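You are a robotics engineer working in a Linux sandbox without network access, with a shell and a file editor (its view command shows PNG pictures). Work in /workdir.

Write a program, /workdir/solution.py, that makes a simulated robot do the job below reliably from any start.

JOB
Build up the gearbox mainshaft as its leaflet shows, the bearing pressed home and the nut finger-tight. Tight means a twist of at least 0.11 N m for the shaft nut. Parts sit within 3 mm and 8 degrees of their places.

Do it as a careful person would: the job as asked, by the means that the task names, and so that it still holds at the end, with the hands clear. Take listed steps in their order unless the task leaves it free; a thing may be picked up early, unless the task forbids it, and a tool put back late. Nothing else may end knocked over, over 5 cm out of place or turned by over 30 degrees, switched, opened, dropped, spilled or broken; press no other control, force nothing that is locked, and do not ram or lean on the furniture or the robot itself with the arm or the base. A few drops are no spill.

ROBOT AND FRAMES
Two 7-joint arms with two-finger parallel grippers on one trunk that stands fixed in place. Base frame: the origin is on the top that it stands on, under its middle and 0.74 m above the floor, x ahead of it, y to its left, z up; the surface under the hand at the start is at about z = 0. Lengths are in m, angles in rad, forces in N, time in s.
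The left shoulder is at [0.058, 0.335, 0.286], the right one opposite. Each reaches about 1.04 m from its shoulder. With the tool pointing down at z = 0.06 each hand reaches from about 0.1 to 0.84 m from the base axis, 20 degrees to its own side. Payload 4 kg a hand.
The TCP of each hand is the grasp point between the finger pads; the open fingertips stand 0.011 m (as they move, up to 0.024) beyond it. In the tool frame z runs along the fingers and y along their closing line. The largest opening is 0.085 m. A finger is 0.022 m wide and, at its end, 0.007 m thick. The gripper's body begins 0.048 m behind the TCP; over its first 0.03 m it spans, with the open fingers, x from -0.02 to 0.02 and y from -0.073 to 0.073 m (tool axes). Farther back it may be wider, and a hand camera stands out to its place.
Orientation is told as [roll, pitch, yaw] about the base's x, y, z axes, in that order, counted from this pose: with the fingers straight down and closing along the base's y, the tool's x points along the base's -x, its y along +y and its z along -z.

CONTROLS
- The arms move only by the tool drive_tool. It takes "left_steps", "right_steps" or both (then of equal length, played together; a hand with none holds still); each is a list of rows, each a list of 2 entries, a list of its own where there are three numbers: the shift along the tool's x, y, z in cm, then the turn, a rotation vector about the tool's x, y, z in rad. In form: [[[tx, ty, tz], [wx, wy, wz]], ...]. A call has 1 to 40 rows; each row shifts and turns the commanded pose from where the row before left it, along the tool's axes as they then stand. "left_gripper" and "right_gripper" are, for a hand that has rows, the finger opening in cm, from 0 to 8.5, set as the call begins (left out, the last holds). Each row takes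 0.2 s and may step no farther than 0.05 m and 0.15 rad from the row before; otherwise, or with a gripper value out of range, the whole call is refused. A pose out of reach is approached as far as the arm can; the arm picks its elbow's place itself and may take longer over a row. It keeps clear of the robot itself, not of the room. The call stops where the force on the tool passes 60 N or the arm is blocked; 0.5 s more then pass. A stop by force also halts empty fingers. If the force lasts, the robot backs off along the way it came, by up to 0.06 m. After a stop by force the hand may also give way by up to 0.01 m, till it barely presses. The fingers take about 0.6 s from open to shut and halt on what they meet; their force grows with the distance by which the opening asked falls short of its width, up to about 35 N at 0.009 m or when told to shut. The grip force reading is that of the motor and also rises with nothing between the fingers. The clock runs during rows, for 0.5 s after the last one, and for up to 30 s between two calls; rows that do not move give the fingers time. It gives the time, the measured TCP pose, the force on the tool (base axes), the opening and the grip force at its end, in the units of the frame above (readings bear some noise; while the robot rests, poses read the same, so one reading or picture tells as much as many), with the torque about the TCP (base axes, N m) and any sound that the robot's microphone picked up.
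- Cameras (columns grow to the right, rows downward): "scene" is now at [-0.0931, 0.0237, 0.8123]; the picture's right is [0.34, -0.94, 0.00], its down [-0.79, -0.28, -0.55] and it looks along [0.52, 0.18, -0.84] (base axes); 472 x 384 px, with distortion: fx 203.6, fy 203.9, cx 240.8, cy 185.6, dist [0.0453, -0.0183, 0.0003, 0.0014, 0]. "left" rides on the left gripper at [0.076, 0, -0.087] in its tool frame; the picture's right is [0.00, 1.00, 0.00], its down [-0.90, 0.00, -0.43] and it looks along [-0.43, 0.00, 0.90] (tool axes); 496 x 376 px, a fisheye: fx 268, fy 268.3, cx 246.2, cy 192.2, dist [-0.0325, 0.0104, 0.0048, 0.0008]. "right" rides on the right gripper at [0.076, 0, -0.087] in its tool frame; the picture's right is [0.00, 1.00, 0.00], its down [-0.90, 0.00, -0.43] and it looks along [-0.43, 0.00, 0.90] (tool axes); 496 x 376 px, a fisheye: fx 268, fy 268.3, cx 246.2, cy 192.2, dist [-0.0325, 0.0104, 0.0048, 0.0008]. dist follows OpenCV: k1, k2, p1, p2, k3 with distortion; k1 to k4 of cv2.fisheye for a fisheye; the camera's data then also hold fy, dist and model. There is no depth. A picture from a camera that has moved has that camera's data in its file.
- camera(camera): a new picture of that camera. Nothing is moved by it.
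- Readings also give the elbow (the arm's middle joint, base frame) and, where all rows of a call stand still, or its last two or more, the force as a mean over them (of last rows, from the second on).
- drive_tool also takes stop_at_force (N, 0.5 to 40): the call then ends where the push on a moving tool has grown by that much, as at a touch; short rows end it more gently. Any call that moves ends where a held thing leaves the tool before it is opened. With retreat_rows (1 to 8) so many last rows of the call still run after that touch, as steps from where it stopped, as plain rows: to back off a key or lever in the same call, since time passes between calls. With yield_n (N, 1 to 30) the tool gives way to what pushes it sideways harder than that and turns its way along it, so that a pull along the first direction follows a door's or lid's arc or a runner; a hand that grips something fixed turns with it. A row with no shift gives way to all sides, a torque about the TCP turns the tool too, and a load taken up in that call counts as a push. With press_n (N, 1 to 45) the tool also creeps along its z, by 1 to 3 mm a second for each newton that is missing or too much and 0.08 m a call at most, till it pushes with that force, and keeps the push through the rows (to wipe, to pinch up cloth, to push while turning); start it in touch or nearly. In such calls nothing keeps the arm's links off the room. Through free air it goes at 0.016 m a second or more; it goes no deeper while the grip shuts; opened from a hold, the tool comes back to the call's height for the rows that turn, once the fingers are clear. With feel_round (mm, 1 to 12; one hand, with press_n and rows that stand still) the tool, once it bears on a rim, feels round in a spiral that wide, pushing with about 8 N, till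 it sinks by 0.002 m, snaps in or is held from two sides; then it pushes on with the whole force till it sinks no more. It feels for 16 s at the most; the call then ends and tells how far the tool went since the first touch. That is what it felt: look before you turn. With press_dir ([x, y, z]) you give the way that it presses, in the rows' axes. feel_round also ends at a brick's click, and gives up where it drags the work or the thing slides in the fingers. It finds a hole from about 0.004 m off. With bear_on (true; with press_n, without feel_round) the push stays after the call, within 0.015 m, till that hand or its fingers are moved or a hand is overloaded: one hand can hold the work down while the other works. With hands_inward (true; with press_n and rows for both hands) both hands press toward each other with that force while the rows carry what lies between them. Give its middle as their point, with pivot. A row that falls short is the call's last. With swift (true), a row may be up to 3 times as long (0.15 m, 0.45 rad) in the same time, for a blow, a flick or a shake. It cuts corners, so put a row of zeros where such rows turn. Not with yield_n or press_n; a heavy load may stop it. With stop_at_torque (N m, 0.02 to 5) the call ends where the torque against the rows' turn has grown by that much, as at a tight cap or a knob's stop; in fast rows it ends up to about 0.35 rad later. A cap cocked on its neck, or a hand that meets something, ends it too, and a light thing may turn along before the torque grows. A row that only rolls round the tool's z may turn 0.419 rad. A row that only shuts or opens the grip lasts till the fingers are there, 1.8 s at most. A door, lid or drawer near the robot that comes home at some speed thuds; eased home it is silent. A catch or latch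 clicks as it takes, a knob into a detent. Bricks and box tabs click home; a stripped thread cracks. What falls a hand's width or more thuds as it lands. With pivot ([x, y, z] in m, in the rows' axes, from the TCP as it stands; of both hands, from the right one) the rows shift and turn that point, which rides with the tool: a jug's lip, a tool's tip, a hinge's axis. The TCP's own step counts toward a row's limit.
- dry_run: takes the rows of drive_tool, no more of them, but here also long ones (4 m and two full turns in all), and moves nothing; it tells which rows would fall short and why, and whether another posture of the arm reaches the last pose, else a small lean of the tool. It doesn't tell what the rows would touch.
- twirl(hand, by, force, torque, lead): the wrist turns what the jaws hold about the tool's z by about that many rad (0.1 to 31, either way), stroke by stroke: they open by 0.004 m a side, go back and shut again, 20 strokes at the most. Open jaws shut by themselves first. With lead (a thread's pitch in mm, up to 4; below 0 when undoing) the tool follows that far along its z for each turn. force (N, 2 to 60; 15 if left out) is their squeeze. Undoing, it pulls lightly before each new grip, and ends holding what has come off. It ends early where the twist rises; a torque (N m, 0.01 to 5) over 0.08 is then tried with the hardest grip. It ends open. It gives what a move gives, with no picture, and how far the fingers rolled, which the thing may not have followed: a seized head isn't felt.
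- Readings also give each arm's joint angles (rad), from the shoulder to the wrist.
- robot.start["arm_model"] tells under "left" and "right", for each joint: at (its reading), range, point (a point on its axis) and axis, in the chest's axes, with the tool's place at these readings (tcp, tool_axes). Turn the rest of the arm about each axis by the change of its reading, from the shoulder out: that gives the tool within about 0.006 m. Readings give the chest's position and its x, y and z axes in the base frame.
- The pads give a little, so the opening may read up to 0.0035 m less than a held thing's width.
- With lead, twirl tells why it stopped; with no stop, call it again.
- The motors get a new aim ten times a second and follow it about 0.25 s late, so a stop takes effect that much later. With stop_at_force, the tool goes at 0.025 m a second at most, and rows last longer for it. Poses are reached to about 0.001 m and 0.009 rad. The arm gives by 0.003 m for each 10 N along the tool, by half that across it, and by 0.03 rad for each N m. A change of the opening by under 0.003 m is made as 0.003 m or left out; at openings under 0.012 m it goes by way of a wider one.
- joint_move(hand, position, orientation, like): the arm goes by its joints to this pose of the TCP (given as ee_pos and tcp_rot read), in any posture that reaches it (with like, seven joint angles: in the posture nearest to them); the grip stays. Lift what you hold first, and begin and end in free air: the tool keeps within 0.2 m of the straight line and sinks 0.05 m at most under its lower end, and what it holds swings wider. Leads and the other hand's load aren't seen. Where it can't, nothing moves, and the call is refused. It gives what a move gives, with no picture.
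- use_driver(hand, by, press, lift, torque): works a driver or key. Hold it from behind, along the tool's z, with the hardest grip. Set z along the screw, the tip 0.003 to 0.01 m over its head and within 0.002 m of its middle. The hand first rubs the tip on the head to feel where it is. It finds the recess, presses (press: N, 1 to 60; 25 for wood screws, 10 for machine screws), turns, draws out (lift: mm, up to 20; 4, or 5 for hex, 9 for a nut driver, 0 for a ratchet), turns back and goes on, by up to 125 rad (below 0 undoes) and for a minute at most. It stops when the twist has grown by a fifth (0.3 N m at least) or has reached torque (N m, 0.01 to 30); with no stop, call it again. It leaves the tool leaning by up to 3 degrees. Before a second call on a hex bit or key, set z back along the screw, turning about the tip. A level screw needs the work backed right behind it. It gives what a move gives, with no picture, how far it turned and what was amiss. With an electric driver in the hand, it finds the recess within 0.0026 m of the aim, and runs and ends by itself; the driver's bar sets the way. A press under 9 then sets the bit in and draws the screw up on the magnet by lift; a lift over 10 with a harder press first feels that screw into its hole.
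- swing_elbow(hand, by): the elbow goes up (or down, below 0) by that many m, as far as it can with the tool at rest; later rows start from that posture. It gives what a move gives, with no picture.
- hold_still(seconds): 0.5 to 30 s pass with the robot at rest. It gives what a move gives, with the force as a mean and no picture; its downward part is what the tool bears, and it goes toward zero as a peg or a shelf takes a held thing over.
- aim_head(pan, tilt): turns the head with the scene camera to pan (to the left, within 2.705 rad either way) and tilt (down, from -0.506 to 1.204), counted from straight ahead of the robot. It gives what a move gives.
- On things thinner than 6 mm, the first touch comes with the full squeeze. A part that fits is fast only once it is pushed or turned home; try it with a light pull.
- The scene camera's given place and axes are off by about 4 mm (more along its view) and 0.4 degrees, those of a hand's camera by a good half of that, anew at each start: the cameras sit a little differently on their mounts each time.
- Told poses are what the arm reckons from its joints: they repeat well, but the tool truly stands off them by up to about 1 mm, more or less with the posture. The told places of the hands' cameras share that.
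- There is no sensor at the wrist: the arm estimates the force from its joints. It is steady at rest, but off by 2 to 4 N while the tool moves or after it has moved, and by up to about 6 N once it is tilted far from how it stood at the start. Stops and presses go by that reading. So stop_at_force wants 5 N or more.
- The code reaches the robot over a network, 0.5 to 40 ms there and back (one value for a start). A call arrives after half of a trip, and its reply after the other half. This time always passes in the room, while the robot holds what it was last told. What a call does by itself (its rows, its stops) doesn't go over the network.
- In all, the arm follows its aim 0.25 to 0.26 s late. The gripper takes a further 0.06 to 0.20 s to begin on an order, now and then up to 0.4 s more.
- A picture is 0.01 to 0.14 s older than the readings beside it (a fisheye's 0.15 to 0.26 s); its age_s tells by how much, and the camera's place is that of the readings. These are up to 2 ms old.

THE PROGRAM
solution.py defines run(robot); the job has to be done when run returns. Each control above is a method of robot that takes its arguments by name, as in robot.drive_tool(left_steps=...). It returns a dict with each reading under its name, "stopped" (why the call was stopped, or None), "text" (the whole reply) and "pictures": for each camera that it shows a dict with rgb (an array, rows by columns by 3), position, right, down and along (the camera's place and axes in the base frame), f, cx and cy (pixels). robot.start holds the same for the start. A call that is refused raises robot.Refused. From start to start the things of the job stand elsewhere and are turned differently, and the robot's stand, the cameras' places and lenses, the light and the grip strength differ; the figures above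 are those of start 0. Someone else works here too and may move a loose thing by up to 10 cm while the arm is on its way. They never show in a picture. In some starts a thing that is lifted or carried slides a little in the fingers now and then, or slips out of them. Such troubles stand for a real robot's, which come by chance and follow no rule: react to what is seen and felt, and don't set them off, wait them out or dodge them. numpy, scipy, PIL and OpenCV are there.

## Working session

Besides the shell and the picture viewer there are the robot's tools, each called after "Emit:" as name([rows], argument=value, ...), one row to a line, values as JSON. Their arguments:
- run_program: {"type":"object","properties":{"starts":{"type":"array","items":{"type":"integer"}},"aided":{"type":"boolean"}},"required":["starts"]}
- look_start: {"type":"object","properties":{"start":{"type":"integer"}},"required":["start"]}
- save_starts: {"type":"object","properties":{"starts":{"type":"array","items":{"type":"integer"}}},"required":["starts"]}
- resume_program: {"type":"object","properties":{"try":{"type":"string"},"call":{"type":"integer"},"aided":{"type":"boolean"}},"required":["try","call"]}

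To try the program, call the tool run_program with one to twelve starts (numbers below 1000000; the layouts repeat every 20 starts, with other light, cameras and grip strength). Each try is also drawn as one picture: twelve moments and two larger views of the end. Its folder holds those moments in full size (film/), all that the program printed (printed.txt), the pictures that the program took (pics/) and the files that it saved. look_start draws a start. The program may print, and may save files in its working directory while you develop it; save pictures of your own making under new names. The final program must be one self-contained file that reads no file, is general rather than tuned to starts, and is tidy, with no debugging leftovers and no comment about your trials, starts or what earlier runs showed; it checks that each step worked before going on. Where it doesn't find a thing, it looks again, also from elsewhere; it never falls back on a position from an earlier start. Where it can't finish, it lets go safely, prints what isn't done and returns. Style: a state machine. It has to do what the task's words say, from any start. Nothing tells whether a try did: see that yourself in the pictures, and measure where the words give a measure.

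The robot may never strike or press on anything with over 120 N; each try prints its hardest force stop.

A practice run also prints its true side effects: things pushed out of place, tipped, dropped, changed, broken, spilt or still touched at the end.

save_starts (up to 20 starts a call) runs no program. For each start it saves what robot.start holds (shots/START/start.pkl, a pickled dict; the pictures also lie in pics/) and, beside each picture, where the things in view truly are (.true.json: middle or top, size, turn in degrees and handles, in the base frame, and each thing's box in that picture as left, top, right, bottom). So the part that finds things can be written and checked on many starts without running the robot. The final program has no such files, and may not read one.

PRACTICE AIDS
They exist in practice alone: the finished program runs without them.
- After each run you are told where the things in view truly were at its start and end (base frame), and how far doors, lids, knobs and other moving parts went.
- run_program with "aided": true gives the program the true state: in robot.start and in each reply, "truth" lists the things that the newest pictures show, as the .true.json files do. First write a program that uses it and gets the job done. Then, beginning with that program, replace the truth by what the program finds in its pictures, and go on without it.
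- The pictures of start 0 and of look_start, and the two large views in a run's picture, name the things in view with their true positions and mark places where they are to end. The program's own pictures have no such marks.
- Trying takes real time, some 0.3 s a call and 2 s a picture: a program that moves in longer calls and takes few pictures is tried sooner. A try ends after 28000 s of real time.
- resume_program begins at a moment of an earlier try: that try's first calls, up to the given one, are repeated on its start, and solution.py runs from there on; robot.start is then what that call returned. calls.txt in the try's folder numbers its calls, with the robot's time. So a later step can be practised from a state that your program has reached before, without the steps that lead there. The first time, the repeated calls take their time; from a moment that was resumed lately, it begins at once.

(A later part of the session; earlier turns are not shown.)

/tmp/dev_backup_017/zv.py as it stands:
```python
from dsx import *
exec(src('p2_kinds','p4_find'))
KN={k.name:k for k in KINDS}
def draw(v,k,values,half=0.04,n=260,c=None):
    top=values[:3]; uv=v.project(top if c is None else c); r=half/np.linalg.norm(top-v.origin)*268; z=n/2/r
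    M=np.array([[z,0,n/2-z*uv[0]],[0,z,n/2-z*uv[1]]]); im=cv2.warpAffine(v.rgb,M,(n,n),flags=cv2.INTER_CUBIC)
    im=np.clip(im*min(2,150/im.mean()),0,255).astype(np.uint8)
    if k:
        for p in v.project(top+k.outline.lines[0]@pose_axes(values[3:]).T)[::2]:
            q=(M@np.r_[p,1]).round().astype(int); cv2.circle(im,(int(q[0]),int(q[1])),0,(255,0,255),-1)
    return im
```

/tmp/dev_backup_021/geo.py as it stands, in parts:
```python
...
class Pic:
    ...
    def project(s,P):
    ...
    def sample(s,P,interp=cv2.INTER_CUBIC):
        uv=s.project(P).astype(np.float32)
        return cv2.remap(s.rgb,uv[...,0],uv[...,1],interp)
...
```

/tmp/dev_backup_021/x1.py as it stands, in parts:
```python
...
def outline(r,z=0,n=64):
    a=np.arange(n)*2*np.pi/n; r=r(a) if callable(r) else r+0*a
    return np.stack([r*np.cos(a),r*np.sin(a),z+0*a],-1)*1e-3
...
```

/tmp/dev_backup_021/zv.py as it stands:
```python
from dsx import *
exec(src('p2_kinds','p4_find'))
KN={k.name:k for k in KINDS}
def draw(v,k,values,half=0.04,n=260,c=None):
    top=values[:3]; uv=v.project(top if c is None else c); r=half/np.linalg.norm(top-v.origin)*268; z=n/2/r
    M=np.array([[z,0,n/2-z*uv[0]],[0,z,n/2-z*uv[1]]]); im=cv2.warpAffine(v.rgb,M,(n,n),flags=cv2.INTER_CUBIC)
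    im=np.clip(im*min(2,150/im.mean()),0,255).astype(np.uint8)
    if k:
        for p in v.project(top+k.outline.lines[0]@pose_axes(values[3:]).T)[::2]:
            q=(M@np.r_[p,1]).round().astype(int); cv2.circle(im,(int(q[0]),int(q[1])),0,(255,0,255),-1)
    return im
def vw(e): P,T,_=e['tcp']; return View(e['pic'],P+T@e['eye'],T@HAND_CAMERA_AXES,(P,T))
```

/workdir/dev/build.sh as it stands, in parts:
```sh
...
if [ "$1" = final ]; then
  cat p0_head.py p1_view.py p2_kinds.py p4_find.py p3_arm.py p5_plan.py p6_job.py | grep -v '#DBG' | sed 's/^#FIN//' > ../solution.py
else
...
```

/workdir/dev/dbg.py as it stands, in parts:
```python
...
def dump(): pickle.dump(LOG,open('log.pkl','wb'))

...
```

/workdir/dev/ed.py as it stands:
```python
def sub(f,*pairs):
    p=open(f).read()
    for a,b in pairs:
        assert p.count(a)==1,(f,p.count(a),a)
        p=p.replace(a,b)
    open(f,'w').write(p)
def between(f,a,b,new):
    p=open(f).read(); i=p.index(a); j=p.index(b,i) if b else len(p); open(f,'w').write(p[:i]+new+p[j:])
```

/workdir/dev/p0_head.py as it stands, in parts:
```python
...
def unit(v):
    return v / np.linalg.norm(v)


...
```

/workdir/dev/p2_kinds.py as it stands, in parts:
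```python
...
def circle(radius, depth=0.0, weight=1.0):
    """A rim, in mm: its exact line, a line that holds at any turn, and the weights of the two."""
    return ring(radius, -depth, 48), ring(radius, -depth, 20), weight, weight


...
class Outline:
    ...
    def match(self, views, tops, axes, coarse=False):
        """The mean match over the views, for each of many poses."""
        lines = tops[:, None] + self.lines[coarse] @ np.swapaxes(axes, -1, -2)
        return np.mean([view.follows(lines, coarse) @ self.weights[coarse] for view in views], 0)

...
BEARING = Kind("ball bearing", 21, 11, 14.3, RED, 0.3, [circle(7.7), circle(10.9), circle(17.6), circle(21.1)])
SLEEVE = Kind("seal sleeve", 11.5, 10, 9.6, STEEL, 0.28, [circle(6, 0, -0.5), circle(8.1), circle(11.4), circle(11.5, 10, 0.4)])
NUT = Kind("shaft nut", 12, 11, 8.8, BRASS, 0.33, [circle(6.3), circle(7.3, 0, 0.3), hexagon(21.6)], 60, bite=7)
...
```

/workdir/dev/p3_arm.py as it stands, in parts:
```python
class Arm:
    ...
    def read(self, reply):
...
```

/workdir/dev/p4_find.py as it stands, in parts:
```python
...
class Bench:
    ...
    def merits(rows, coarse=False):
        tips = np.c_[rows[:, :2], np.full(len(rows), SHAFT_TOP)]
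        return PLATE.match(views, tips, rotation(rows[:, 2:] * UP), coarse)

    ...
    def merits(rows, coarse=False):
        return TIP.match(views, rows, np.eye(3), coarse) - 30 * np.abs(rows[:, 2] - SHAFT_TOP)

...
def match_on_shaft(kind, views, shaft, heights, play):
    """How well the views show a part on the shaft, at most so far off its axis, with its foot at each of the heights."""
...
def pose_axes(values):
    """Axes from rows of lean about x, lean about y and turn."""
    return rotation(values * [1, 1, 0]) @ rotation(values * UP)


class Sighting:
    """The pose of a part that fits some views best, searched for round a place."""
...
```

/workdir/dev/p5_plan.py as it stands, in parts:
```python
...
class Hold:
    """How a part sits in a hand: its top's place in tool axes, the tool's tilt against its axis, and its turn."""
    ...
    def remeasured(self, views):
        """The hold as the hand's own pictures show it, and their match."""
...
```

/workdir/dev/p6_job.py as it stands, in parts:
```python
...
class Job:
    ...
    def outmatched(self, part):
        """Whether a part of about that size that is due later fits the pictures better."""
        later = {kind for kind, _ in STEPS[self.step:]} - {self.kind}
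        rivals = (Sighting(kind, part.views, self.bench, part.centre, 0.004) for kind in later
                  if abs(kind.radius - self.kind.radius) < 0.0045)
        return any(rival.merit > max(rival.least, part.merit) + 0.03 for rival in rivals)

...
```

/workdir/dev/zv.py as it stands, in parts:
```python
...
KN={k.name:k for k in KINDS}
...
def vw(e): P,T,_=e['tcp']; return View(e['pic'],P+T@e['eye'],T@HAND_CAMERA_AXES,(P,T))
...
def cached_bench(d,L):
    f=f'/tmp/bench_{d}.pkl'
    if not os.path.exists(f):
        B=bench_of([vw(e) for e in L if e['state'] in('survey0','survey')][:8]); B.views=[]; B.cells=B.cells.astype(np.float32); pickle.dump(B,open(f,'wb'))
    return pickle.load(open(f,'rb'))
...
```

```bash
cd /workdir/dev; export OMP_NUM_THREADS=1 OPENBLAS_NUM_THREADS=1; python3 - <<'E'
from ed import *
sub('p2_kinds.py',("STEEL, 0.28, [circle(6, 0, -0.5)","STEEL, 0.25, [circle(6, 0, -0.3)"))
sub('p6_job.py',("rival.merit > max(rival.least, part.merit) + 0.03 for rival","rival.tilt < 0.25 and rival.merit > max(rival.least, part.merit) + 0.03 for rival"),
("Whether a part of about that size that is due later fits the pictures better.","Whether a part of about that size that is due later, lying flat, fits the pictures better."))
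E
cat > c7.py <<'E'
from zv import *
import sys,time
from multiprocessing import Pool
cv2.setNumThreads(1)
def job(d):
    L=log(d); B=cached_bench(d,L); out=[]
    for i,e in enumerate(L):
        if e['state']=='inspect': first=e
        if e['state']!='approach' or 'sight' not in e: continue
        k=KN[e['sight'][0]]; p=first['sight'][1]; c=p[:3]-k.height/2*pose_axes(p[3:])[:,2]; V=[vw(first),vw(e)]
        T=[t for t in e['truth'] if t['name']==k.name and np.linalg.norm(t['centre']-c)<0.01]; t=T[0] if T else None
        S=Sighting(k,V,B,c,0.005); a=copy(S); a.views=V[1:]
        pts=S.top+k.body@S.axes.T; g=sample(V[1].ground,V[1].project(pts)).mean(0)
        out.append(dict(d=d,i=i,kind=k.name,t=t,merit=S.merit,c=S.centre,tilt=np.degrees(S.tilt),alone=a.merits(S.values[None])[0],raw=k.outline.match(V[1:],S.top[None],S.axes[None])[0],facing=S.axes[:,2]@unit(V[1].origin-S.top),g=g[:2]))
    return out
if __name__=='__main__':
    D=[os.path.basename(os.path.dirname(f)) for p in sys.argv[1:] for f in sorted(glob.glob(f'/workdir/runs/{p}*/log.pkl'))]; t0=time.time()
    with Pool(2) as P: R=sum(P.map(job,D,1),[])
    pickle.dump(R,open('hover.pkl','wb')); print(len(R),time.time()-t0)
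    for n in NAMES:
        G=[o for o in R if o['kind']==n and o['t']]; er=np.array([1000*(o['c']-o['t']['centre']) for o in G])
        print(n[-9:],len(G),'merit',np.sort([o['merit'] for o in G])[:3].round(2),'raw/facing',[f"{o['raw']:.2f}/{o['facing']:.2f}" for o in sorted(G,key=lambda o:o['raw'])[:3]],'g',np.max([o['g'] for o in G],0).round(2),'err',np.abs(er).max(0).round(1),'tilts',[(round(o['tilt']),o['t']['tilt']) for o in G if abs(o['tilt']-o['t']['tilt']%180)>5])
    for o in R:
        if not o['t']: print('absent',o['d'],o['kind'],round(o['merit'],2),round(o['raw'],2),o['g'].round(2))
E
timeout 575 python3 c7.py 022 019
```

```text
254 69.04965114593506
st collar 74 merit [0.4  0.43 0.46] raw/facing ['0.42/0.83', '0.43/0.92', '0.44/0.91'] g [0. 0.] err [2.2 2.1 2.6] tilts []
onze bush 39 merit [0.19 0.46 0.46] raw/facing ['0.41/0.52', '0.44/0.33', '0.47/0.81'] g [0.01 0.01] err [1.5 2.1 2.5] tilts [(35, 30), (6, 0)]
lden gear 16 merit [0.39 0.44 0.46] raw/facing ['0.39/0.89', '0.40/0.90', '0.40/0.89'] g [0.44 0.  ] err [1.3 1.  1.3] tilts []
ding gear 22 merit [-0.04  0.1   0.16] raw/facing ['0.20/0.24', '0.28/0.94', '0.31/0.74'] g [0.08 0.01] err [2.4 1.7 1.6] tilts [(21, 15)]
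lack gear 18 merit [0.36 0.47 0.48] raw/facing ['0.25/0.50', '0.43/0.89', '0.45/0.90'] g [0. 0.] err [0.7 0.9 2.9] tilts []
ined gear 22 merit [0.43 0.52 0.52] raw/facing ['0.44/0.68', '0.50/0.90', '0.55/0.90'] g [0.07 0.04] err [2.6 1.1 3.2] tilts []
l bearing 21 merit [0.41 0.49 0.49] raw/facing ['0.32/0.14', '0.42/0.35', '0.49/0.88'] g [0.13 0.  ] err [1.1 1.1 1.8] tilts []
al sleeve 18 merit [0.22 0.3  0.3 ] raw/facing ['0.26/0.13', '0.39/0.90', '0.41/0.81'] g [0.01 0.  ] err [1.3 1.3 3.3] tilts [(33, 0)]
shaft nut 20 merit [0.45 0.54 0.54] raw/facing ['0.53/1.00', '0.60/0.82', '0.62/0.53'] g [0.25 0.  ] err [0.9 0.9 3.6] tilts []
absent 019_start89 large golden gear 0.06 0.15 [0.46 0.  ]
absent 019_start89 large golden gear -0.01 0.12 [0.29 0.  ]
absent 019_start96 large golden gear 0.44 0.4 [0. 0.]
absent 019_start96 large golden gear 0.47 0.37 [0.11 0.  ]
```

```bash
cd /workdir/dev; export OMP_NUM_THREADS=1 OPENBLAS_NUM_THREADS=1; cat > c8.py <<'E'
from zv import *
exec(src('p5_plan'))
STEPS=eval(open('p6_job.py').read().split('STEPS = ')[1].split('MOST')[0])
import sys,time
from multiprocessing import Pool
cv2.setNumThreads(1)
def job(d):
    L=log(d); H=[];S=[]
    for i,e in enumerate(L):
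        if 'hold' in e:
            k=KN[e['hold'][0]]; h=Hold(k,*e['hold'][1:]); P,T,_=e['tcp']; n,m=h.remeasured([vw(L[i-1]),vw(e)])
            t=[t for t in e['truth'] if t['name']==k.name and np.linalg.norm(t['centre']-P)<0.05]
            if t: H.append((k.name,m,*(1000*(T.T@(t[0]['centre']-P)-(n.top+n.foot)/2)),np.degrees(n.tilt),np.degrees(n.turn-h.turn)))
        if 'shaft' in e and 'shaft' not in L[i-1]:
            k,z=STEPS[e['step']]; hs=np.arange(z-0.002,0.199,0.001); m=match_on_shaft(k,[vw(e)],e['shaft'],hs,0.001); low=hs<z+0.0035
            S.append((e['step'],m[low].max(),m[~low].max()))
    return H,S
if __name__=='__main__':
    D=[os.path.basename(os.path.dirname(f)) for p in sys.argv[1:] for f in sorted(glob.glob(f'/workdir/runs/{p}*/log.pkl'))]
    with Pool(2) as P: R=P.map(job,D,1)
    H=sum([r[0] for r in R],[]); S=np.array(sum([r[1] for r in R],[])); np.set_printoptions(precision=2)
    for n in NAMES: a=np.array([h[1:] for h in H if h[0]==n]); print(n[-9:],len(a),'match min',a[:,0].min().round(2),'mean',a.mean(0),'maxabs',np.abs(a[:,1:]).max(0))
    for s in range(13): a=S[S[:,0]==s]; print(s,'seat',np.percentile(a[:,1],[0,50]),'high',np.percentile(a[:,2],[50,100]),'margin',(a[:,1]-a[:,2]).min().round(2))
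E
timeout 575 python3 c8.py 018 019
```

```text
st collar 52 match min 0.41 mean [ 0.71 -0.02 -0.05  0.65  0.63  0.  ] maxabs [1.77 1.34 1.73 1.8  0.  ]
onze bush 26 match min 0.41 mean [0.53 0.54 0.06 0.13 0.22 0.  ] maxabs [1.24 0.49 0.99 1.35 0.  ]
lden gear 13 match min 0.48 mean [0.52 0.31 0.   0.8  0.02 0.4 ] maxabs [0.98 0.63 2.32 0.78 1.61]
ding gear 13 match min 0.29 mean [0.37 0.04 0.18 0.27 0.37 0.02] maxabs [0.82 1.21 0.97 1.14 1.15]
lack gear 13 match min 0.48 mean [ 0.61  0.46  0.08  0.5  -0.06 -0.1 ] maxabs [1.3  0.91 1.13 0.53 3.09]
ined gear 13 match min 0.5 mean [0.64 0.09 0.01 0.5  0.45 0.4 ] maxabs [0.7  0.52 1.53 0.91 4.99]
l bearing 12 match min 0.54 mean [ 0.63  0.01 -0.03  0.36  0.3   0.  ] maxabs [0.76 1.2  0.68 1.1  0.  ]
al sleeve 12 match min 0.47 mean [0.57 0.43 0.17 0.06 0.27 0.  ] maxabs [1.33 0.66 2.2  0.81 0.  ]
shaft nut 10 match min 0.42 mean [ 0.53  0.22  0.12 -1.14  0.3   0.64] maxabs [2.21 1.04 6.21 2.13 3.23]
0 seat [0.37 0.42] high [0.15 0.3 ] margin 0.16
1 seat [0.22 0.27] high [0.12 0.16] margin 0.1
2 seat [0.24 0.31] high [0.18 0.21] margin 0.05
3 seat [0.37 0.42] high [0.12 0.2 ] margin 0.21
4 seat [0.08 0.12] high [0.07 0.08] margin 0.0
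5 seat [0.31 0.38] high [0.1  0.22] margin 0.15
6 seat [0.23 0.27] high [0.18 0.23] margin 0.06
7 seat [0.31 0.41] high [0.27 0.34] margin 0.09
8 seat [0.18 0.31] high [0.14 0.22] margin 0.02
9 seat [0.36 0.5 ] high [0.13 0.21] margin 0.2
10 seat [0.31 0.42] high [0.14 0.25] margin 0.14
11 seat [0.29 0.33] high [0.09 0.22] margin 0.09
12 seat [0.45 0.58] high [0.3  0.41] margin 0.16
```

```bash
cd /workdir/dev; ls; wc -l p*.py; cat build.sh; cat p0_head.py
```

```text
a1.py
a2.py
a3.py
a4.py
acc.pkl
b1.py
b2.py
b3.py
b4.py
b5.py
base.py
build.sh
c1.py
c2.py
c3.py
c4.py
c5.py
c6.py
c7.py
c8.py
cal.pkl
close.pkl
dbg.py
ds.py
dsx.py
ed.py
fd.pkl
fing.pkl
geo.py
hover.pkl
looks.pkl
looks0.pkl
looks2.pkl
mkclose.py
mont.py
obs.pkl
p0_head.py
p1_view.py
p2_kinds.py
p3_arm.py
p4_find.py
p5_plan.py
p6_job.py
pr.sh
prof.py
surv.pkl
t_data.py
t_dry.py
t_look.py
t_mech.py
t_nut.py
t_nut2.py
t_odd.py
t_survey.py
t_under.py
v1.py
x1.py
x2.py
x3.py
x4.py
x5.py
x6.py
x7.py
x8.py
x9.py
y1.py
y2.py
z1.py
z10.py
z11.py
z12.py
z2.py
z3.py
z4.py
z5.py
z6.py
z7.py
z8.py
z9.py
zv.py
   62 p0_head.py
  111 p1_view.py
  153 p2_kinds.py
  127 p3_arm.py
  247 p4_find.py
  114 p5_plan.py
  531 p6_job.py
    8 prof.py
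 1353 total
#!/bin/bash
cd /workdir/dev
if [ "$1" = final ]; then
  cat p0_head.py p1_view.py p2_kinds.py p4_find.py p3_arm.py p5_plan.py p6_job.py | grep -v '#DBG' | sed 's/^#FIN//' > ../solution.py
else
  cat p0_head.py dbg.py p1_view.py p2_kinds.py p4_find.py p3_arm.py p5_plan.py p6_job.py $1 > ../solution.py
fi
python3 -m py_compile ../solution.py && wc -l ../solution.py; python3 -m pyflakes ../solution.py 2>/dev/null
"""Builds up the gearbox mainshaft as its leaflet shows."""
from collections import namedtuple
from copy import copy
from functools import cached_property
from itertools import product

import cv2
import numpy as np
from scipy.spatial.transform import Rotation

UP = np.array([0.0, 0.0, 1.0])
TOOL_AT_REST = np.diag([-1.0, 1.0, -1.0])
HAND_CAMERA = np.array([0.076, 0.0, -0.087])
HAND_CAMERA_AXES = np.array([[0.0, 1.0, 0.0], [-0.9026, 0.0, -0.4305], [-0.4305, 0.0, 0.9026]]).T
WRIST_TO_TCP = 0.309
MAT_TOP, PLATE_TOP, SHAFT_TOP, TALLEST = 0.012, 0.03, 0.196, 0.27
CARRY_HEIGHT, LOWEST_OVER_SHAFT = 0.25, 0.153
WIDE_OPEN, PRESS_OPENING = 0.085, 0.019
NUT_PITCH, NUT_TURN, NUT_TWIST = 1.5, 37.0, 0.25
LYING = 0.35


def unit(v):
    return v / np.linalg.norm(v)


def wrap(angle, period=2 * np.pi):
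    return (angle + period / 2) % period - period / 2


def rotation(vector):
    return Rotation.from_rotvec(vector).as_matrix()


def rotation_vector(matrix):
    return Rotation.from_matrix(matrix).as_rotvec()


def swing(start, end):
    """The shortest rotation vector that takes one direction to another."""
    axis = np.cross(start, end)
    size = np.linalg.norm(axis)
    return axis * np.arctan2(size, start @ end) / max(size, 1e-12)


def tool_axes(heading, tilt=0.0):
    """Fingers down, camera toward heading; tilt swings the fingers to the camera's side."""
    return rotation(UP * heading) @ np.diag([1.0, -1.0, -1.0]) @ rotation([0.0, tilt, 0.0])


def split_axes(axes):
    """The heading of a tool's camera, and the swing of its fingers from straight down."""
    lean = swing(-UP, axes[:, 2])
    x = rotation(-lean) @ axes[:, 0]
    return np.arctan2(x[1], x[0]), lean


def fingertip(opening):
    """How far the fingertips stand beyond the TCP."""
    return np.sqrt(0.0567 ** 2 - (opening / 2 - 0.0055) ** 2) - 0.0323
```

```bash
cd /workdir/dev; cat p1_view.py p2_kinds.py
```

```text
def sample(image, pixels):
    """Reads an image at any array of (column, row); outside it reads 0."""
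    flat = pixels.reshape(-1, 2).astype(np.float32)
    padded = np.concatenate([flat, np.zeros((-len(flat) % 1024, 2), np.float32)]).reshape(-1, 1024, 2)
    values = cv2.remap(image, padded, None, cv2.INTER_LINEAR).reshape((-1,) + image.shape[2:])
    return values[:len(flat)].reshape(pixels.shape[:-1] + image.shape[2:])


def blur(image, sigma):
    return cv2.GaussianBlur(image, (0, 0), sigma)


def disc(radius):
    span = np.arange(-int(radius), int(radius) + 1)
    return (np.hypot(span, span[:, None]) <= radius + 0.3).astype(np.uint8)


def largest_patch(mask):
    count, labels = cv2.connectedComponents(np.uint8(mask))
    return labels == 1 + np.argmax(np.bincount(labels.ravel(), minlength=count + 1)[1:])


def tint(rgb):
    """Redness and blueness against green, and brightness, all as logarithms."""
    red, green, blue = np.moveaxis(np.log(rgb + 4), -1, 0)
    return np.stack([red - green, blue - green, (red + green + blue) / 3], -1)


def camera_axes(picture):
    left, _, right = np.linalg.svd(np.array([picture["right"], picture["down"], picture["along"]], float).T)
    return left @ right


class View:
    """A picture with its camera's geometry; tool is the pose of the hand that carries the camera."""

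    def __init__(self, picture, origin, axes, tool=None):
        self.rgb = np.asarray(picture["rgb"], np.float32)
        self.origin, self.axes, self.tool = np.asarray(origin, float), axes, tool
        self.focus = np.float32([picture["f"], picture["fy"]])
        self.middle = np.float32([picture["cx"], picture["cy"]])
        self.lens, self.fisheye = [float(k) for k in picture["dist"]], picture["model"] == "fisheye"

    def project(self, points):
        local = (points - self.origin).astype(np.float32) @ self.axes.astype(np.float32)
        off = np.sqrt(local[..., 0] ** 2 + local[..., 1] ** 2) + 1e-9
        k = self.lens
        if self.fisheye:
            angle = np.arctan2(off, local[..., 2])
            square = angle ** 2
            radius = angle * (1 + square * (k[0] + square * (k[1] + square * (k[2] + square * k[3]))))
        else:
            slope = np.minimum(off / np.maximum(local[..., 2], 1e-6), 1.7)
            radius = slope * (1 + slope ** 2 * (k[0] + slope ** 2 * k[1]))
        return local[..., :2] * (radius / off)[..., None] * self.focus + self.middle

    def from_hand(self):
        """The same view, told in the axes of the tool."""
        view, (position, axes) = copy(self), self.tool
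        view.origin, view.axes = (self.origin - position) @ axes, axes.T @ self.axes
        return view

    def shows(self, points):
        """Whether points lie well inside the picture and not behind the open gripper."""
        inside = np.abs(self.project(points) - self.middle) < (225, 168)
        position, axes = self.tool
        eye, ray = (self.origin - position) @ axes, (points - self.origin) @ axes
        crossing = eye + ray * ((0.011 - eye[0]) / np.minimum(ray[..., :1], -1e-6))
        hidden = (crossing[..., 2] < 0.02) & (np.abs(crossing[..., 1]) > 0.027) | (crossing[..., 2] < -0.022)
        return inside.all(-1) & ~hidden

    @cached_property
    def edges(self):
        """Strength and doubled direction of the colour edges at twice the picture's size: sharp and blurred."""
        image = blur(cv2.resize(np.sqrt(self.rgb + 8), None, fx=2, fy=2, interpolation=cv2.INTER_CUBIC), 1.0)
        across, down = cv2.Sobel(image, cv2.CV_32F, 1, 0), cv2.Sobel(image, cv2.CV_32F, 0, 1)
        xx, yy, xy = (np.einsum("ijk,ijk->ij", a, b) for a, b in ((across, across), (down, down), (across, down)))
        energy = xx + yy
        scale = 0.3 * energy + blur(energy, 4) + 6 * np.median(energy[::4, ::4]) + 1e-3
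        sharp = np.dstack([xx - yy, 2 * xy]) / scale[..., None]
        return sharp, blur(sharp, 1.6)

    def follows(self, lines, coarse=False):
        """How well each piece of these polylines runs along an edge: near 1 on one, below 0 across one."""
        pixels = 2 * self.project(lines) + 0.5
        step = np.diff(pixels, axis=-2)
        edge = sample(self.edges[coarse], pixels[..., :-1, :] + step / 2)
        x, y = step[..., 0], step[..., 1]
        return np.tanh((edge[..., 0] * (y * y - x * x) - 2 * edge[..., 1] * x * y) / (x * x + y * y + 1e-6))

    @cached_property
    def ground(self):
        """Three layers: where the picture shows bare mat or bench, where bare mat, and how bright the ground is."""
        colour = tint(blur(self.rgb, 0.8))
        red, blue, light = np.moveaxis(colour, -1, 0)
        lit, masks = light > np.percentile(light, 75) - 1.1, []
        for guess, spread in (((red < -0.2) & (blue < 0.05), (0.13, 0.12)),
                              ((red > 0.05) & (red < 0.45) & (blue < -0.2) & (blue > -0.8), (0.12, 0.19))):
            usual = np.median(colour[guess & lit], 0) if (guess & lit).sum() > 2000 else np.full(3, 9.0)
            mask = fitting = lit & (np.hypot((red - usual[0]) / spread[0], (blue - usual[1]) / spread[1]) < 1)
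            for _ in range(2):
                share = fitting.astype(np.float32)
                level = blur(light * share, 9) / (blur(share, 9) + 1e-3)
                fitting = mask & (light - level > -0.24) & (light - level < 0.2)
            fitting = cv2.morphologyEx(fitting.astype(np.uint8), cv2.MORPH_OPEN, disc(2))
            _, labels, sizes, _ = cv2.connectedComponentsWithStats(fitting, connectivity=4)
            masks.append(fitting * (sizes[labels, cv2.CC_STAT_AREA] > 1500))
        bare = np.float32(masks[0] | masks[1])
        return np.dstack([bare, masks[0], blur(light * bare, 20) / (blur(bare, 20) + 1e-3)]).astype(np.float32)


def pairwise(items):
    return zip(items, items[1:])


def ring(radius, z=0.0, count=24):
    """A closed polyline round the z axis; the radius is a number or a function of the angle."""
    angle = np.linspace(0, 2 * np.pi, count + 1)
    radius = radius(angle) if callable(radius) else radius
    return np.stack([radius * np.cos(angle), radius * np.sin(angle), z + 0 * angle], -1)


def circle(radius, depth=0.0, weight=1.0):
    """A rim, in mm: its exact line, a line that holds at any turn, and the weights of the two."""
    return ring(radius, -depth, 48), ring(radius, -depth, 20), weight, weight


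def toothed(root, tip, teeth, depth=0.0, weight=1.0, narrow=0.0):
    def radius(angle):
        return middle + (tip - middle) * np.clip(30 / teeth * (np.cos(teeth * angle) - narrow), -1, 1)

    middle = (root + tip) / 2
    exact = ring(radius, -depth, max(6 * teeth, 96))
    return exact, ring(middle, -depth, 36), weight, weight * (-0.7 if tip - root > 2 else 1)


def hexagon(flats):
    exact = ring(lambda a: flats / 2 / np.cos(a % (np.pi / 3) - np.pi / 6), 0, 48)
    return exact, ring(0.52 * flats, 0, 20), 1.0, 1.0


def edge(start, end):
    line = np.linspace(start, end, 12)[1:-1]
    return line, line, 1.0, 1.0


class Outline:
    """Rims strung into one polyline, with a weight for each piece of it."""

    def __init__(self, rims):
        self.lines, self.weights = [], []
        self.main_rims = [rim[0] / 1000 for rim in rims if rim[2] >= 1]
        for coarse in (0, 1):
            lines = [rim[coarse] for rim in rims]
            weights = np.concatenate([np.r_[np.full(len(line) - 1, rim[2 + coarse] / (len(line) - 1)), 0]
                                      for line, rim in zip(lines, rims)])[:-1]
            self.lines.append(np.vstack(lines) / 1000)
            self.weights.append(weights / np.abs(weights).sum())

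    def match(self, views, tops, axes, coarse=False):
        """The mean match over the views, for each of many poses."""
        lines = tops[:, None] + self.lines[coarse] @ np.swapaxes(axes, -1, -2)
        return np.mean([view.follows(lines, coarse) @ self.weights[coarse] for view in views], 0)

    def unevenness(self, views, top, axes):
        """How far the match of the weakest main rim falls below that of them all."""
        matches = [np.mean([view.follows(top + rim @ axes.T) for view in views]) for rim in self.main_rims]
        return np.mean(matches) - min(matches)


class Kind:
    """A kind of part. Sizes are given in mm; its poses are those of the middle of its top face.

    face is a radius at which that face shows its colour, least the merit that a close look has to reach,
    period the turn (degrees) after which it looks the same, perch how high it may lie on its like,
    bite how far the fingers take it from the top, drums its cylinders (radius, depth from, depth to).
    """

    def __init__(self, name, radius, height, face, colour, least, rims, period=0, perch=0, bite=13, drums=None):
        self.name, self.radius, self.height, self.face = name, radius / 1000, height / 1000, face / 1000
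        self.outline, self.period, self.colour = Outline(rims), np.radians(period), colour
        self.least, self.perch, self.bite = least, perch / 1000, min(bite, height - 1) / 1000
        self.drums = np.array(drums or [(radius, 0, height)]) / 1000
        self.grip, self.opening = 2 * self.drums[0, 0], 2 * self.radius + 0.013
        widening, length = (self.drums[-1] - self.drums[0])[:2]
        self.lying_tilt = np.pi / 2 + np.arctan2(widening, length)
        self.hull, self.body = (np.vstack([ring(radius - inset, -depth, 12)[1:] for radius, *depths in drums for depth in depths])
                                for inset, drums in ((0.002, [*self.drums, (self.face, self.height)]), (0.003, self.drums)))

    def see_through(self, views, tops, axes):
        """A penalty for bare ground that shows where the part would be; yellow metal may pass for the bench's wood."""
        points = tops[:, None] + self.body @ np.swapaxes(axes, -1, -2)
        layer = int(self.colour in (GOLD, BRONZE))
        return self.radius / 0.04 * np.mean([sample(view.ground, view.project(points))[..., layer] for view in views], (0, 2))

    def match_lying(self, views, tops, axes, coarse):
        """The match of a part on its side: the ends and the flanks of its drums all have to show."""
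        axis, half_ring, scores = axes[:, None, :, 2], ring(1.0, count=20)[:11], []
        for view in views:
            side = np.cross(axis, tops[:, None] - view.origin)
            side /= np.linalg.norm(side, axis=-1, keepdims=True)
            near_half = half_ring[:, :1] * side + half_ring[:, 1:2] * np.cross(axis, side)
            for radius, *depths in self.drums:
                arcs = tops[:, None] + radius * near_half - np.linspace(*depths, 6)[:, None, None, None] * axis
                lines = arcs[0], arcs[-1], np.swapaxes(arcs[:, :, 0], 0, 1), np.swapaxes(arcs[:, :, -1], 0, 1)
                scores.append([view.follows(line, coarse).mean(1) for line in lines])
        scores = np.mean(scores, 0)
        return (scores.mean(0) + scores.min(0)) / 2


STEEL, BRASS, GOLD, BRONZE, RED = (0.01, -0.05), (0.05, -0.16), (0.13, -0.32), (0.12, -0.45), (0.72, -0.08)
SPLINES, DOGS = toothed(8.8, 10.3, 6), toothed(14.5, 17.4, 6, 0, 0.8, narrow=0.28)
COLLAR = Kind("thrust collar", 16, 6, 13.5, STEEL, 0.4, [circle(10.8), circle(16)], perch=7)
BUSH = Kind("bronze bush", 13, 15, 11.7, BRONZE, 0.2, [circle(10.6), circle(12.8), circle(13, 15, 0.4)])
GOLDEN = Kind("large golden gear", 29, 14, 20, GOLD, 0.1,
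              [circle(13.3, 0, 0.3), circle(15), circle(18.3, 0, 0.3), circle(22.2, 0, 0.5), toothed(25.6, 29.5, 27)], 360 / 27)
BLACK = Kind("black gear", 26, 14, 16, STEEL, 0.3,
             [circle(13.3, 1, 0.3), circle(15), circle(17.8, 0, 0.4), circle(19.2, 0, 0.4), toothed(22.4, 26.2, 24)], 15)
DOUBLE = Kind("double sliding gear", 25, 34, 12.4, STEEL, 0.05,
              [SPLINES, DOGS, toothed(17.6, 20.8, 18, 4, 0.6), toothed(21.5, 25.2, 22, 20)], 180,
              drums=[(20.7, 4, 14), (24.7, 20, 30)])
UPTURNED = Kind("double sliding gear", 25, 34, 12.4, STEEL, 0.05, [SPLINES, DOGS, toothed(21.5, 25.2, 22, 4, 1.6)], 180,
                drums=[(24.7, 4, 14), (20.7, 20, 30)])
SMALL = Kind("small splined gear", 19, 14, 13, STEEL, 0.4, [SPLINES, toothed(15.3, 19.3, 16)], 180)
BEARING = Kind("ball bearing", 21, 11, 14.3, RED, 0.3, [circle(7.7), circle(10.9), circle(17.6), circle(21.1)])
SLEEVE = Kind("seal sleeve", 11.5, 10, 9.6, STEEL, 0.25, [circle(6, 0, -0.3), circle(8.1), circle(11.4), circle(11.5, 10, 0.4)])
NUT = Kind("shaft nut", 12, 11, 8.8, BRASS, 0.33, [circle(6.3), circle(7.3, 0, 0.3), hexagon(21.6)], 60, bite=7)
KINDS = (COLLAR, BUSH, GOLDEN, BLACK, DOUBLE, SMALL, BEARING, SLEEVE, NUT)
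SPLINED = (DOUBLE, SMALL)
TIP = Outline([circle(6), circle(7.5, 14, 0.5), circle(6, 14, 0.25)])
PLATE = Outline([edge(*ends) for ends in pairwise(ring(52 * 2 ** 0.5, -170, 8)[[1, 3, 5, 7, 1]])])
PAD = np.array([[8.95, 50.5, 0.6], [8.95, 50.6, 9.6], [8.95, 42.5, 9.6], [-10.15, 42.5, 9.6], [-10.15, 42.25, -18.4]])
OPEN_PADS = Outline([edge(*ends) for side in (-1, 1) for ends in pairwise(PAD * [1, side, 1])])


def climb(merit, start, spread, rounds=8, count=90):
    """The values near start with the most merit; merit takes many rows of values at once."""
    random, free = np.random.default_rng(0), np.array(spread) > 0
    best = np.array(start, float)
    mean, shape = best[free], np.diag(np.array(spread)[free])
    for _ in range(rounds):
        rows = np.tile(best, (count, 1))
        rows[1:, free] = mean + random.normal(size=(count - 1, len(mean))) @ shape
        merits = merit(rows)
        elite = rows[np.argsort(-merits)[:count // 6]]
        best, mean = elite[0], elite[:, free].mean(0)
        shape = np.linalg.cholesky(0.25 * shape.T @ shape + np.cov(elite[:, free].T)).T
    return best, merits.max()


def lattice(reach, step, size=2):
    span = np.arange(-int(reach / step), int(reach / step) + 1) * step
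    points = np.stack(np.meshgrid(*[span] * size), -1).reshape(-1, size)
    return points[np.linalg.norm(points, axis=1) <= reach]


def find_eye(pictures):
    """Where a hand's camera truly sits, from the open pads in its pictures."""
    view = View(dict(pictures[0], rgb=np.mean([picture["rgb"] for picture in pictures], 0)), HAND_CAMERA, HAND_CAMERA_AXES)
    shifts = lattice(0.011, 0.0008, 3)
    start = shifts[OPEN_PADS.match([view], shifts, np.eye(3), True).argmax()]
    return HAND_CAMERA - climb(lambda rows: OPEN_PADS.match([view], rows, np.eye(3)), start, [0.0006] * 3)[0]
```

```bash
cd /workdir/dev; cat p4_find.py
```

```text
class Slab:
    """A flat rectangle that parts lie on or lean against: the mat, or the plate of the shaft's stand."""

    def __init__(self, centre, half, turn, base, top):
        self.centre, self.half, self.axes = np.r_[centre[:2], 0.0], half, rotation(UP * turn)
        self.top, self.thickness = top, top - base

    def margins(self, points):
        return np.moveaxis(np.abs((points - self.centre) @ self.axes[:, :2]) - self.half, -1, 0)

    def off(self, points):
        """How far points lie outside the edge; below 0 inside it."""
        return np.maximum(*self.margins(points))

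    def outward(self, point):
        """The way out over the edge that is nearest to a point."""
        way = self.axes[:, np.argmax(self.margins(point))]
        return way * np.sign(way @ (point - self.centre))

    def propping(self, kind, spots):
        """For each spot, the lean of a part there that rests on the edge and on the ground beside it."""
        off, tilt = self.off(spots), 0.3
        for _ in range(6):
            run = off - kind.height / 2 * np.sin(tilt) + kind.radius * np.cos(tilt)
            tilt = np.minimum(np.arctan2(self.thickness, run), 1.0)
        return np.cross(UP, self.outward(spots.mean(0))) * tilt[:, None]

    def unpropped(self, kind, tops, axis):
        """How far the underside of a leaning part is from lying on the edge."""
        feet = tops - kind.height * axis
        outward, off = self.outward(feet[0]), self.off(feet)
        height = feet[:, 2] + off * (axis @ outward) / axis[:, 2] - self.top
        return (np.abs(height) + kind.radius * np.abs(axis @ np.cross(UP, outward))
                + np.maximum(np.abs(off) - kind.radius, 0.0) + (axis @ outward < 0.15))


class Bench:
    """What a survey shows from above: the mat, where things stand, how high they may be, and which are new."""
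    STEP, LEVELS = 0.002, (0.012, 0.022, 0.034, 0.05, 0.07, 0.095, 0.125, 0.16, 0.21)

    def __init__(self, views, known):
        self.views, self.plate = views, None
        middle = np.mean([view.origin[1] for view in views])
        self.cells = np.stack(np.meshgrid(np.arange(-0.06, 0.8, self.STEP), middle + np.arange(-0.7, 0.7, self.STEP),
                                          MAT_TOP, indexing="ij"), -1)[:, :, 0]
        seen = np.array([view.shows(self.cells) for view in views])
        bare, mat = np.moveaxis([sample(view.ground, view.project(self.cells)) for view in views], -1, 0)[:2] * seen
        self.clutter = (1 - (bare.max(0) + bare.sum(0) / np.maximum(seen.sum(0), 1)) / 2).astype(np.float32)
        self.surveyed = seen.any(0)
        green = np.uint8((mat.max(0) > 0.5) & ((bare - mat).max(0) < 0.5))
        points = self.cells[largest_patch(cv2.morphologyEx(green, cv2.MORPH_OPEN, disc(3)))]
        centre, size, turn = cv2.minAreaRect(np.float32(1000 * points[:, :2]))
        self.mat = Slab(np.array(centre) / 1000, np.array(size) / 2000 + 0.001, np.radians(turn), 0.0, MAT_TOP)
        self.floors, self.novelty = MAT_TOP * (self.mat.off(self.cells) < 0), np.zeros_like(self.clutter)
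        if known:
            self.novelty[known.plate.off(self.cells) < 0] = 0.25
            self.novelty[(self.clutter > 0.6) & (known.under(known.clutter, self.cells) < 0.45) & self.surveyed] = 1.0
        self.heights = np.full(self.cells.shape[:2], TALLEST, np.float32)
        for view in views:
            self.carve(view)

    def carve(self, view):
        """Nothing stands as high as a point through which the bare ground is seen."""
        for level in self.LEVELS:
            unknown = self.heights > level
            points = self.cells[unknown] + UP * (level - MAT_TOP)
            clear = view.shows(points) & (sample(view.ground, view.project(points))[:, 0] > 0.5)
            self.heights[unknown] = np.where(clear, level * (level > MAT_TOP), self.heights[unknown])

    def clear(self, place, radius):
        emptied = self.around(place, radius) & (self.heights < TALLEST)
        self.heights[emptied] = self.clutter[emptied] = self.novelty[:] = 0.0

    def around(self, place, radius):
        return np.linalg.norm(self.cells[..., :2] - place[:2], axis=-1) < radius

    def under(self, layer, points):
        """The values of a map at the cells under these points."""
        row, column = (np.clip((points[..., i] - self.cells[0, 0, i]) / self.STEP + 0.5, 0, layer.shape[i] - 1) for i in (0, 1))
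        return layer[row.astype(int), column.astype(int)]

    def floor(self, points):
        return self.under(self.floors, points)

    def add_plate(self, shaft, turn):
        self.plate = Slab(shaft, 0.051, turn, MAT_TOP, PLATE_TOP)
        self.floors[self.plate.off(self.cells) < 0] = PLATE_TOP

    def views_of(self, place):
        showing = [view for view in self.views if view.shows(place)]
        return sorted(showing, key=lambda view: np.linalg.norm(view.origin - place))[:3]

    def roundness(self, radius):
        """How much each cell looks like the middle of a free-standing thing of this radius."""
        inner, outer = (np.float32(disc(r / self.STEP)) for r in (radius, radius + 0.008))
        body, both = (cv2.filter2D(self.clutter, -1, kernel) for kernel in (inner, outer))
        return (body / inner.sum() - (both - body) / (outer.sum() - inner.sum())) * self.surveyed

    def places(self, kind, count):
        """The places that look most like a part of this kind."""
        score = self.roundness(kind.radius) + blur(self.novelty, 0.4 * kind.radius / self.STEP)
        likely = score > 0.06
        tops = self.cells[likely] + UP * (self.floor(self.cells[likely]) + kind.height - MAT_TOP)[:, None]
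        total, weight = np.zeros(len(tops)), np.full(len(tops), 0.3)
        for view in self.views:
            shown = view.shows(tops)
            if shown.any():
                total[shown] += kind.outline.match([view], tops[shown], np.eye(3), True)
                weight[shown] += 1
        score[likely] += 1.5 * np.maximum(total / weight, 0.0)
        peaks = likely & (score == cv2.dilate(score, disc(7)))
        return self.cells[peaks][np.argsort(-score[peaks])[:count]]


def find_stand(bench, guess):
    """The place of the shaft's tip, the turn of its plate and their match, from the plate's outline."""
    def merits(rows, coarse=False):
        tips = np.c_[rows[:, :2], np.full(len(rows), SHAFT_TOP)]
        return PLATE.match(views, tips, rotation(rows[:, 2:] * UP), coarse)

    views = bench.views_of(np.r_[guess[:2], MAT_TOP]) or bench.views
    rows = np.array([[*place, turn] for place in guess[:2] + lattice(0.012, 0.003) for turn in np.arange(-7, 8) * np.pi / 30])
    fits = [climb(merits, row, [0.002, 0.002, 0.03]) for row in rows[np.argsort(-merits(rows, True))[:4]]]
    row, merit = max(fits, key=lambda fit: fit[1])
    return np.r_[row[:2], SHAFT_TOP], row[2], merit


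def find_tip(views, guess):
    """The middle of the shaft's end face, and its match."""
    def merits(rows, coarse=False):
        return TIP.match(views, rows, np.eye(3), coarse) - 30 * np.abs(rows[:, 2] - SHAFT_TOP)

    spots = np.r_[guess[:2], SHAFT_TOP] + lattice(0.007, 0.001, 3)
    return climb(merits, spots[merits(spots, True).argmax()], [0.0005, 0.0005, 0.001])


def match_on_shaft(kind, views, shaft, heights, play):
    """How well the views show a part on the shaft, at most so far off its axis, with its foot at each of the heights."""
    turns = np.arange(0, kind.period + 1e-6, 0.045)
    rows = np.array([[*(shaft[:2] + shift), turn] for shift in lattice(play, 0.001) for turn in turns])
    axes = rotation(rows[:, 2:] * UP)
    return np.array([kind.outline.match(views, rows * [1, 1, 0] + UP * (foot + kind.height), axes).max()
                     for foot in heights + shaft[2] - SHAFT_TOP])


def pose_axes(values):
    """Axes from rows of lean about x, lean about y and turn."""
    return rotation(values * [1, 1, 0]) @ rotation(values * UP)


class Sighting:
    """The pose of a part that fits some views best, searched for round a place."""

    def __init__(self, kind, views, bench, place, reach):
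        self.kind, self.views, self.bench = kind, views, bench
        self.slab = min(bench.mat, bench.plate, key=lambda slab: abs(slab.off(place)))
        self.step = np.mean([np.linalg.norm(view.origin - place) for view in views]) / 130
        self.spots = np.c_[place[:2] + lattice(reach, self.step), np.zeros(len(lattice(reach, self.step)))]
        starts = [self.scan([np.zeros(3)], 1, lift) for lift in {0.0, kind.perch}]
        starts.append(self.scan(np.vstack([ring(tilt, count=12)[1:] for tilt in (0.22, 0.44, 0.7)]), 2))
        if abs(self.slab.off(place)) < kind.radius + reach:
            starts.append(self.scan([self.slab.propping(kind, self.spots)], 1))
        if kind.radius < 1.4 * kind.height and kind is not UPTURNED:
            starts.append(self.scan(ring(kind.lying_tilt, count=24)[1:], 2))
        fits = [self.refine(row) for row in np.vstack(starts)]
        self.fits = [(row, merit, self.doubt(row)) for row, merit in fits]  #DBG
        self.merit, values = max(((merit - self.doubt(row), row) for row, merit in fits), key=lambda fit: fit[0])
        self.values = values
        self.top, self.axes, self.tilt = values[:3], pose_axes(values[3:]), np.linalg.norm(values[3:5])
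        self.centre = self.top - kind.height / 2 * self.axes[:, 2]
        self.novelty = min(2 * bench.under(bench.novelty, self.centre + ring(0.5 * kind.radius)).mean(), 1.0)
        self.least = kind.least * (1 - 0.5 * self.novelty)

    def stood_at(self, spot):
        """The same part, upright on a spot."""
        part = copy(self)
        part.top, part.centre = spot + UP * self.kind.height, spot + UP * self.kind.height / 2
        part.axes, part.tilt = np.eye(3), 0.0
        return part

    def vanished(self, view):
        """Whether a view shows next to nothing of the part."""
        alone = copy(self)
        alone.views = [view]
        return alone.merits(self.values[None])[0] < min(0.4 * self.merit, self.least - 0.15)

    def gap(self, tops, axes):
        """How far a part's lowest point is above the ground."""
        hull = tops[:, None] + self.kind.hull @ np.swapaxes(axes, -1, -2)
        return (hull[..., 2] - self.bench.floor(hull)).min(1) - 0.002 * np.hypot(*axes[:, :2, 2].T)

    def merits(self, rows, coarse=False):
        kind, tops, axes = self.kind, rows[:, :3], pose_axes(rows[:, 3:])
        gap, axis = self.gap(tops, axes), axes[:, :, 2]
        afloat = np.maximum(np.maximum(-gap, gap - kind.perch) - self.step / 2, 0.0)
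        misfit = 20 * afloat + kind.see_through(self.views, tops, axes)
        if axis[0, 2] < LYING:
            misfit += 0.3 * np.abs(axis[:, 2] - np.cos(kind.lying_tilt))
            return kind.match_lying(self.views, tops, axes, coarse) - misfit
        if rows[0, 3:5].any():
            misfit += np.clip(20 * (self.slab.unpropped(kind, tops, axis) - 0.0015), 0.0, 0.07)
        facing = np.mean([axis @ unit(view.origin - tops[0]) for view in self.views], 0)
        return kind.outline.match(self.views, tops, axes, coarse) - misfit - np.maximum(0.35 - facing, 0.0) * 3

    def scan(self, leans, count, lift=0.0):
        """The best few poses at rest on the spots, one for each lean."""
        best = []
        for lean in leans:
            rows = np.c_[self.spots, lean + 0 * self.spots]
            axes = pose_axes(rows[:, 3:])
            rows[:, :3] += self.kind.height / 2 * axes[:, :, 2]
            rows[:, 2] += lift - self.gap(rows[:, :3], axes)
            merits = self.merits(rows, True)
            best.append((merits.max(), rows[merits.argmax()]))
        return [row for _, row in sorted(best, key=lambda start: -start[0])[:count]]

    def refine(self, row):
        lean = 0.05 * row[3:5].any()
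        spread = np.array([self.step / 2, self.step / 2, 0.0015, lean, lean, 0.0])
        row, _ = climb(lambda rows: self.merits(rows, True), row, spread, 4)
        if self.kind.period:
            turns = np.arange(0, self.kind.period, min(self.kind.period / 6, 0.04))
            rows = row + np.outer(turns, [0, 0, 0, 0, 0, 1])
            row, spread[5] = rows[self.merits(rows).argmax()], 0.04
        return climb(self.merits, row, 0.7 * spread)

    def doubt(self, row):
        """What speaks against a pose besides its edges: a rim that is missing, a bright bore, the colour, a crowd."""
        kind, axes = self.kind, pose_axes(row[3:])

        def seen(layer, radius, depth=0.0, plane=axes):
            points = row[:3] - depth * axes[:, 2] + ring(radius) @ plane.T
            return np.array([sample(getattr(view, layer), view.project(points)) for view in self.views])

        if axes[2, 2] < LYING:
            skin, doubt = seen("rgb", 0.3 * kind.height, kind.height / 2, np.eye(3)), 0.08
            halo = seen("ground", np.hypot(kind.radius, kind.height / 2) + 0.004, kind.height / 2, np.eye(3))
        else:
            skin = seen("rgb", kind.face)
            halo = np.maximum(*[seen("ground", kind.radius + 0.005, depth) for depth in (0.0, kind.height)])
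            glow = np.mean(tint(seen("rgb", 0.003).mean(1))[:, 2] - halo[..., 2].mean(1))
            doubt = 0.6 * kind.outline.unevenness(self.views, row[:3], axes) + 0.5 * max(glow + 0.2, 0.0) * (not kind.perch)
        off_colour = np.linalg.norm(tint(skin.mean(1)).mean(0)[:2] - kind.colour)
        doubt += 1.5 * max(off_colour - 0.08 - 0.25 * np.linalg.norm(kind.colour) - 0.1 * (1 - axes[2, 2]), 0.0)
        return doubt + 0.25 * (1 - halo[..., 0].mean())
```

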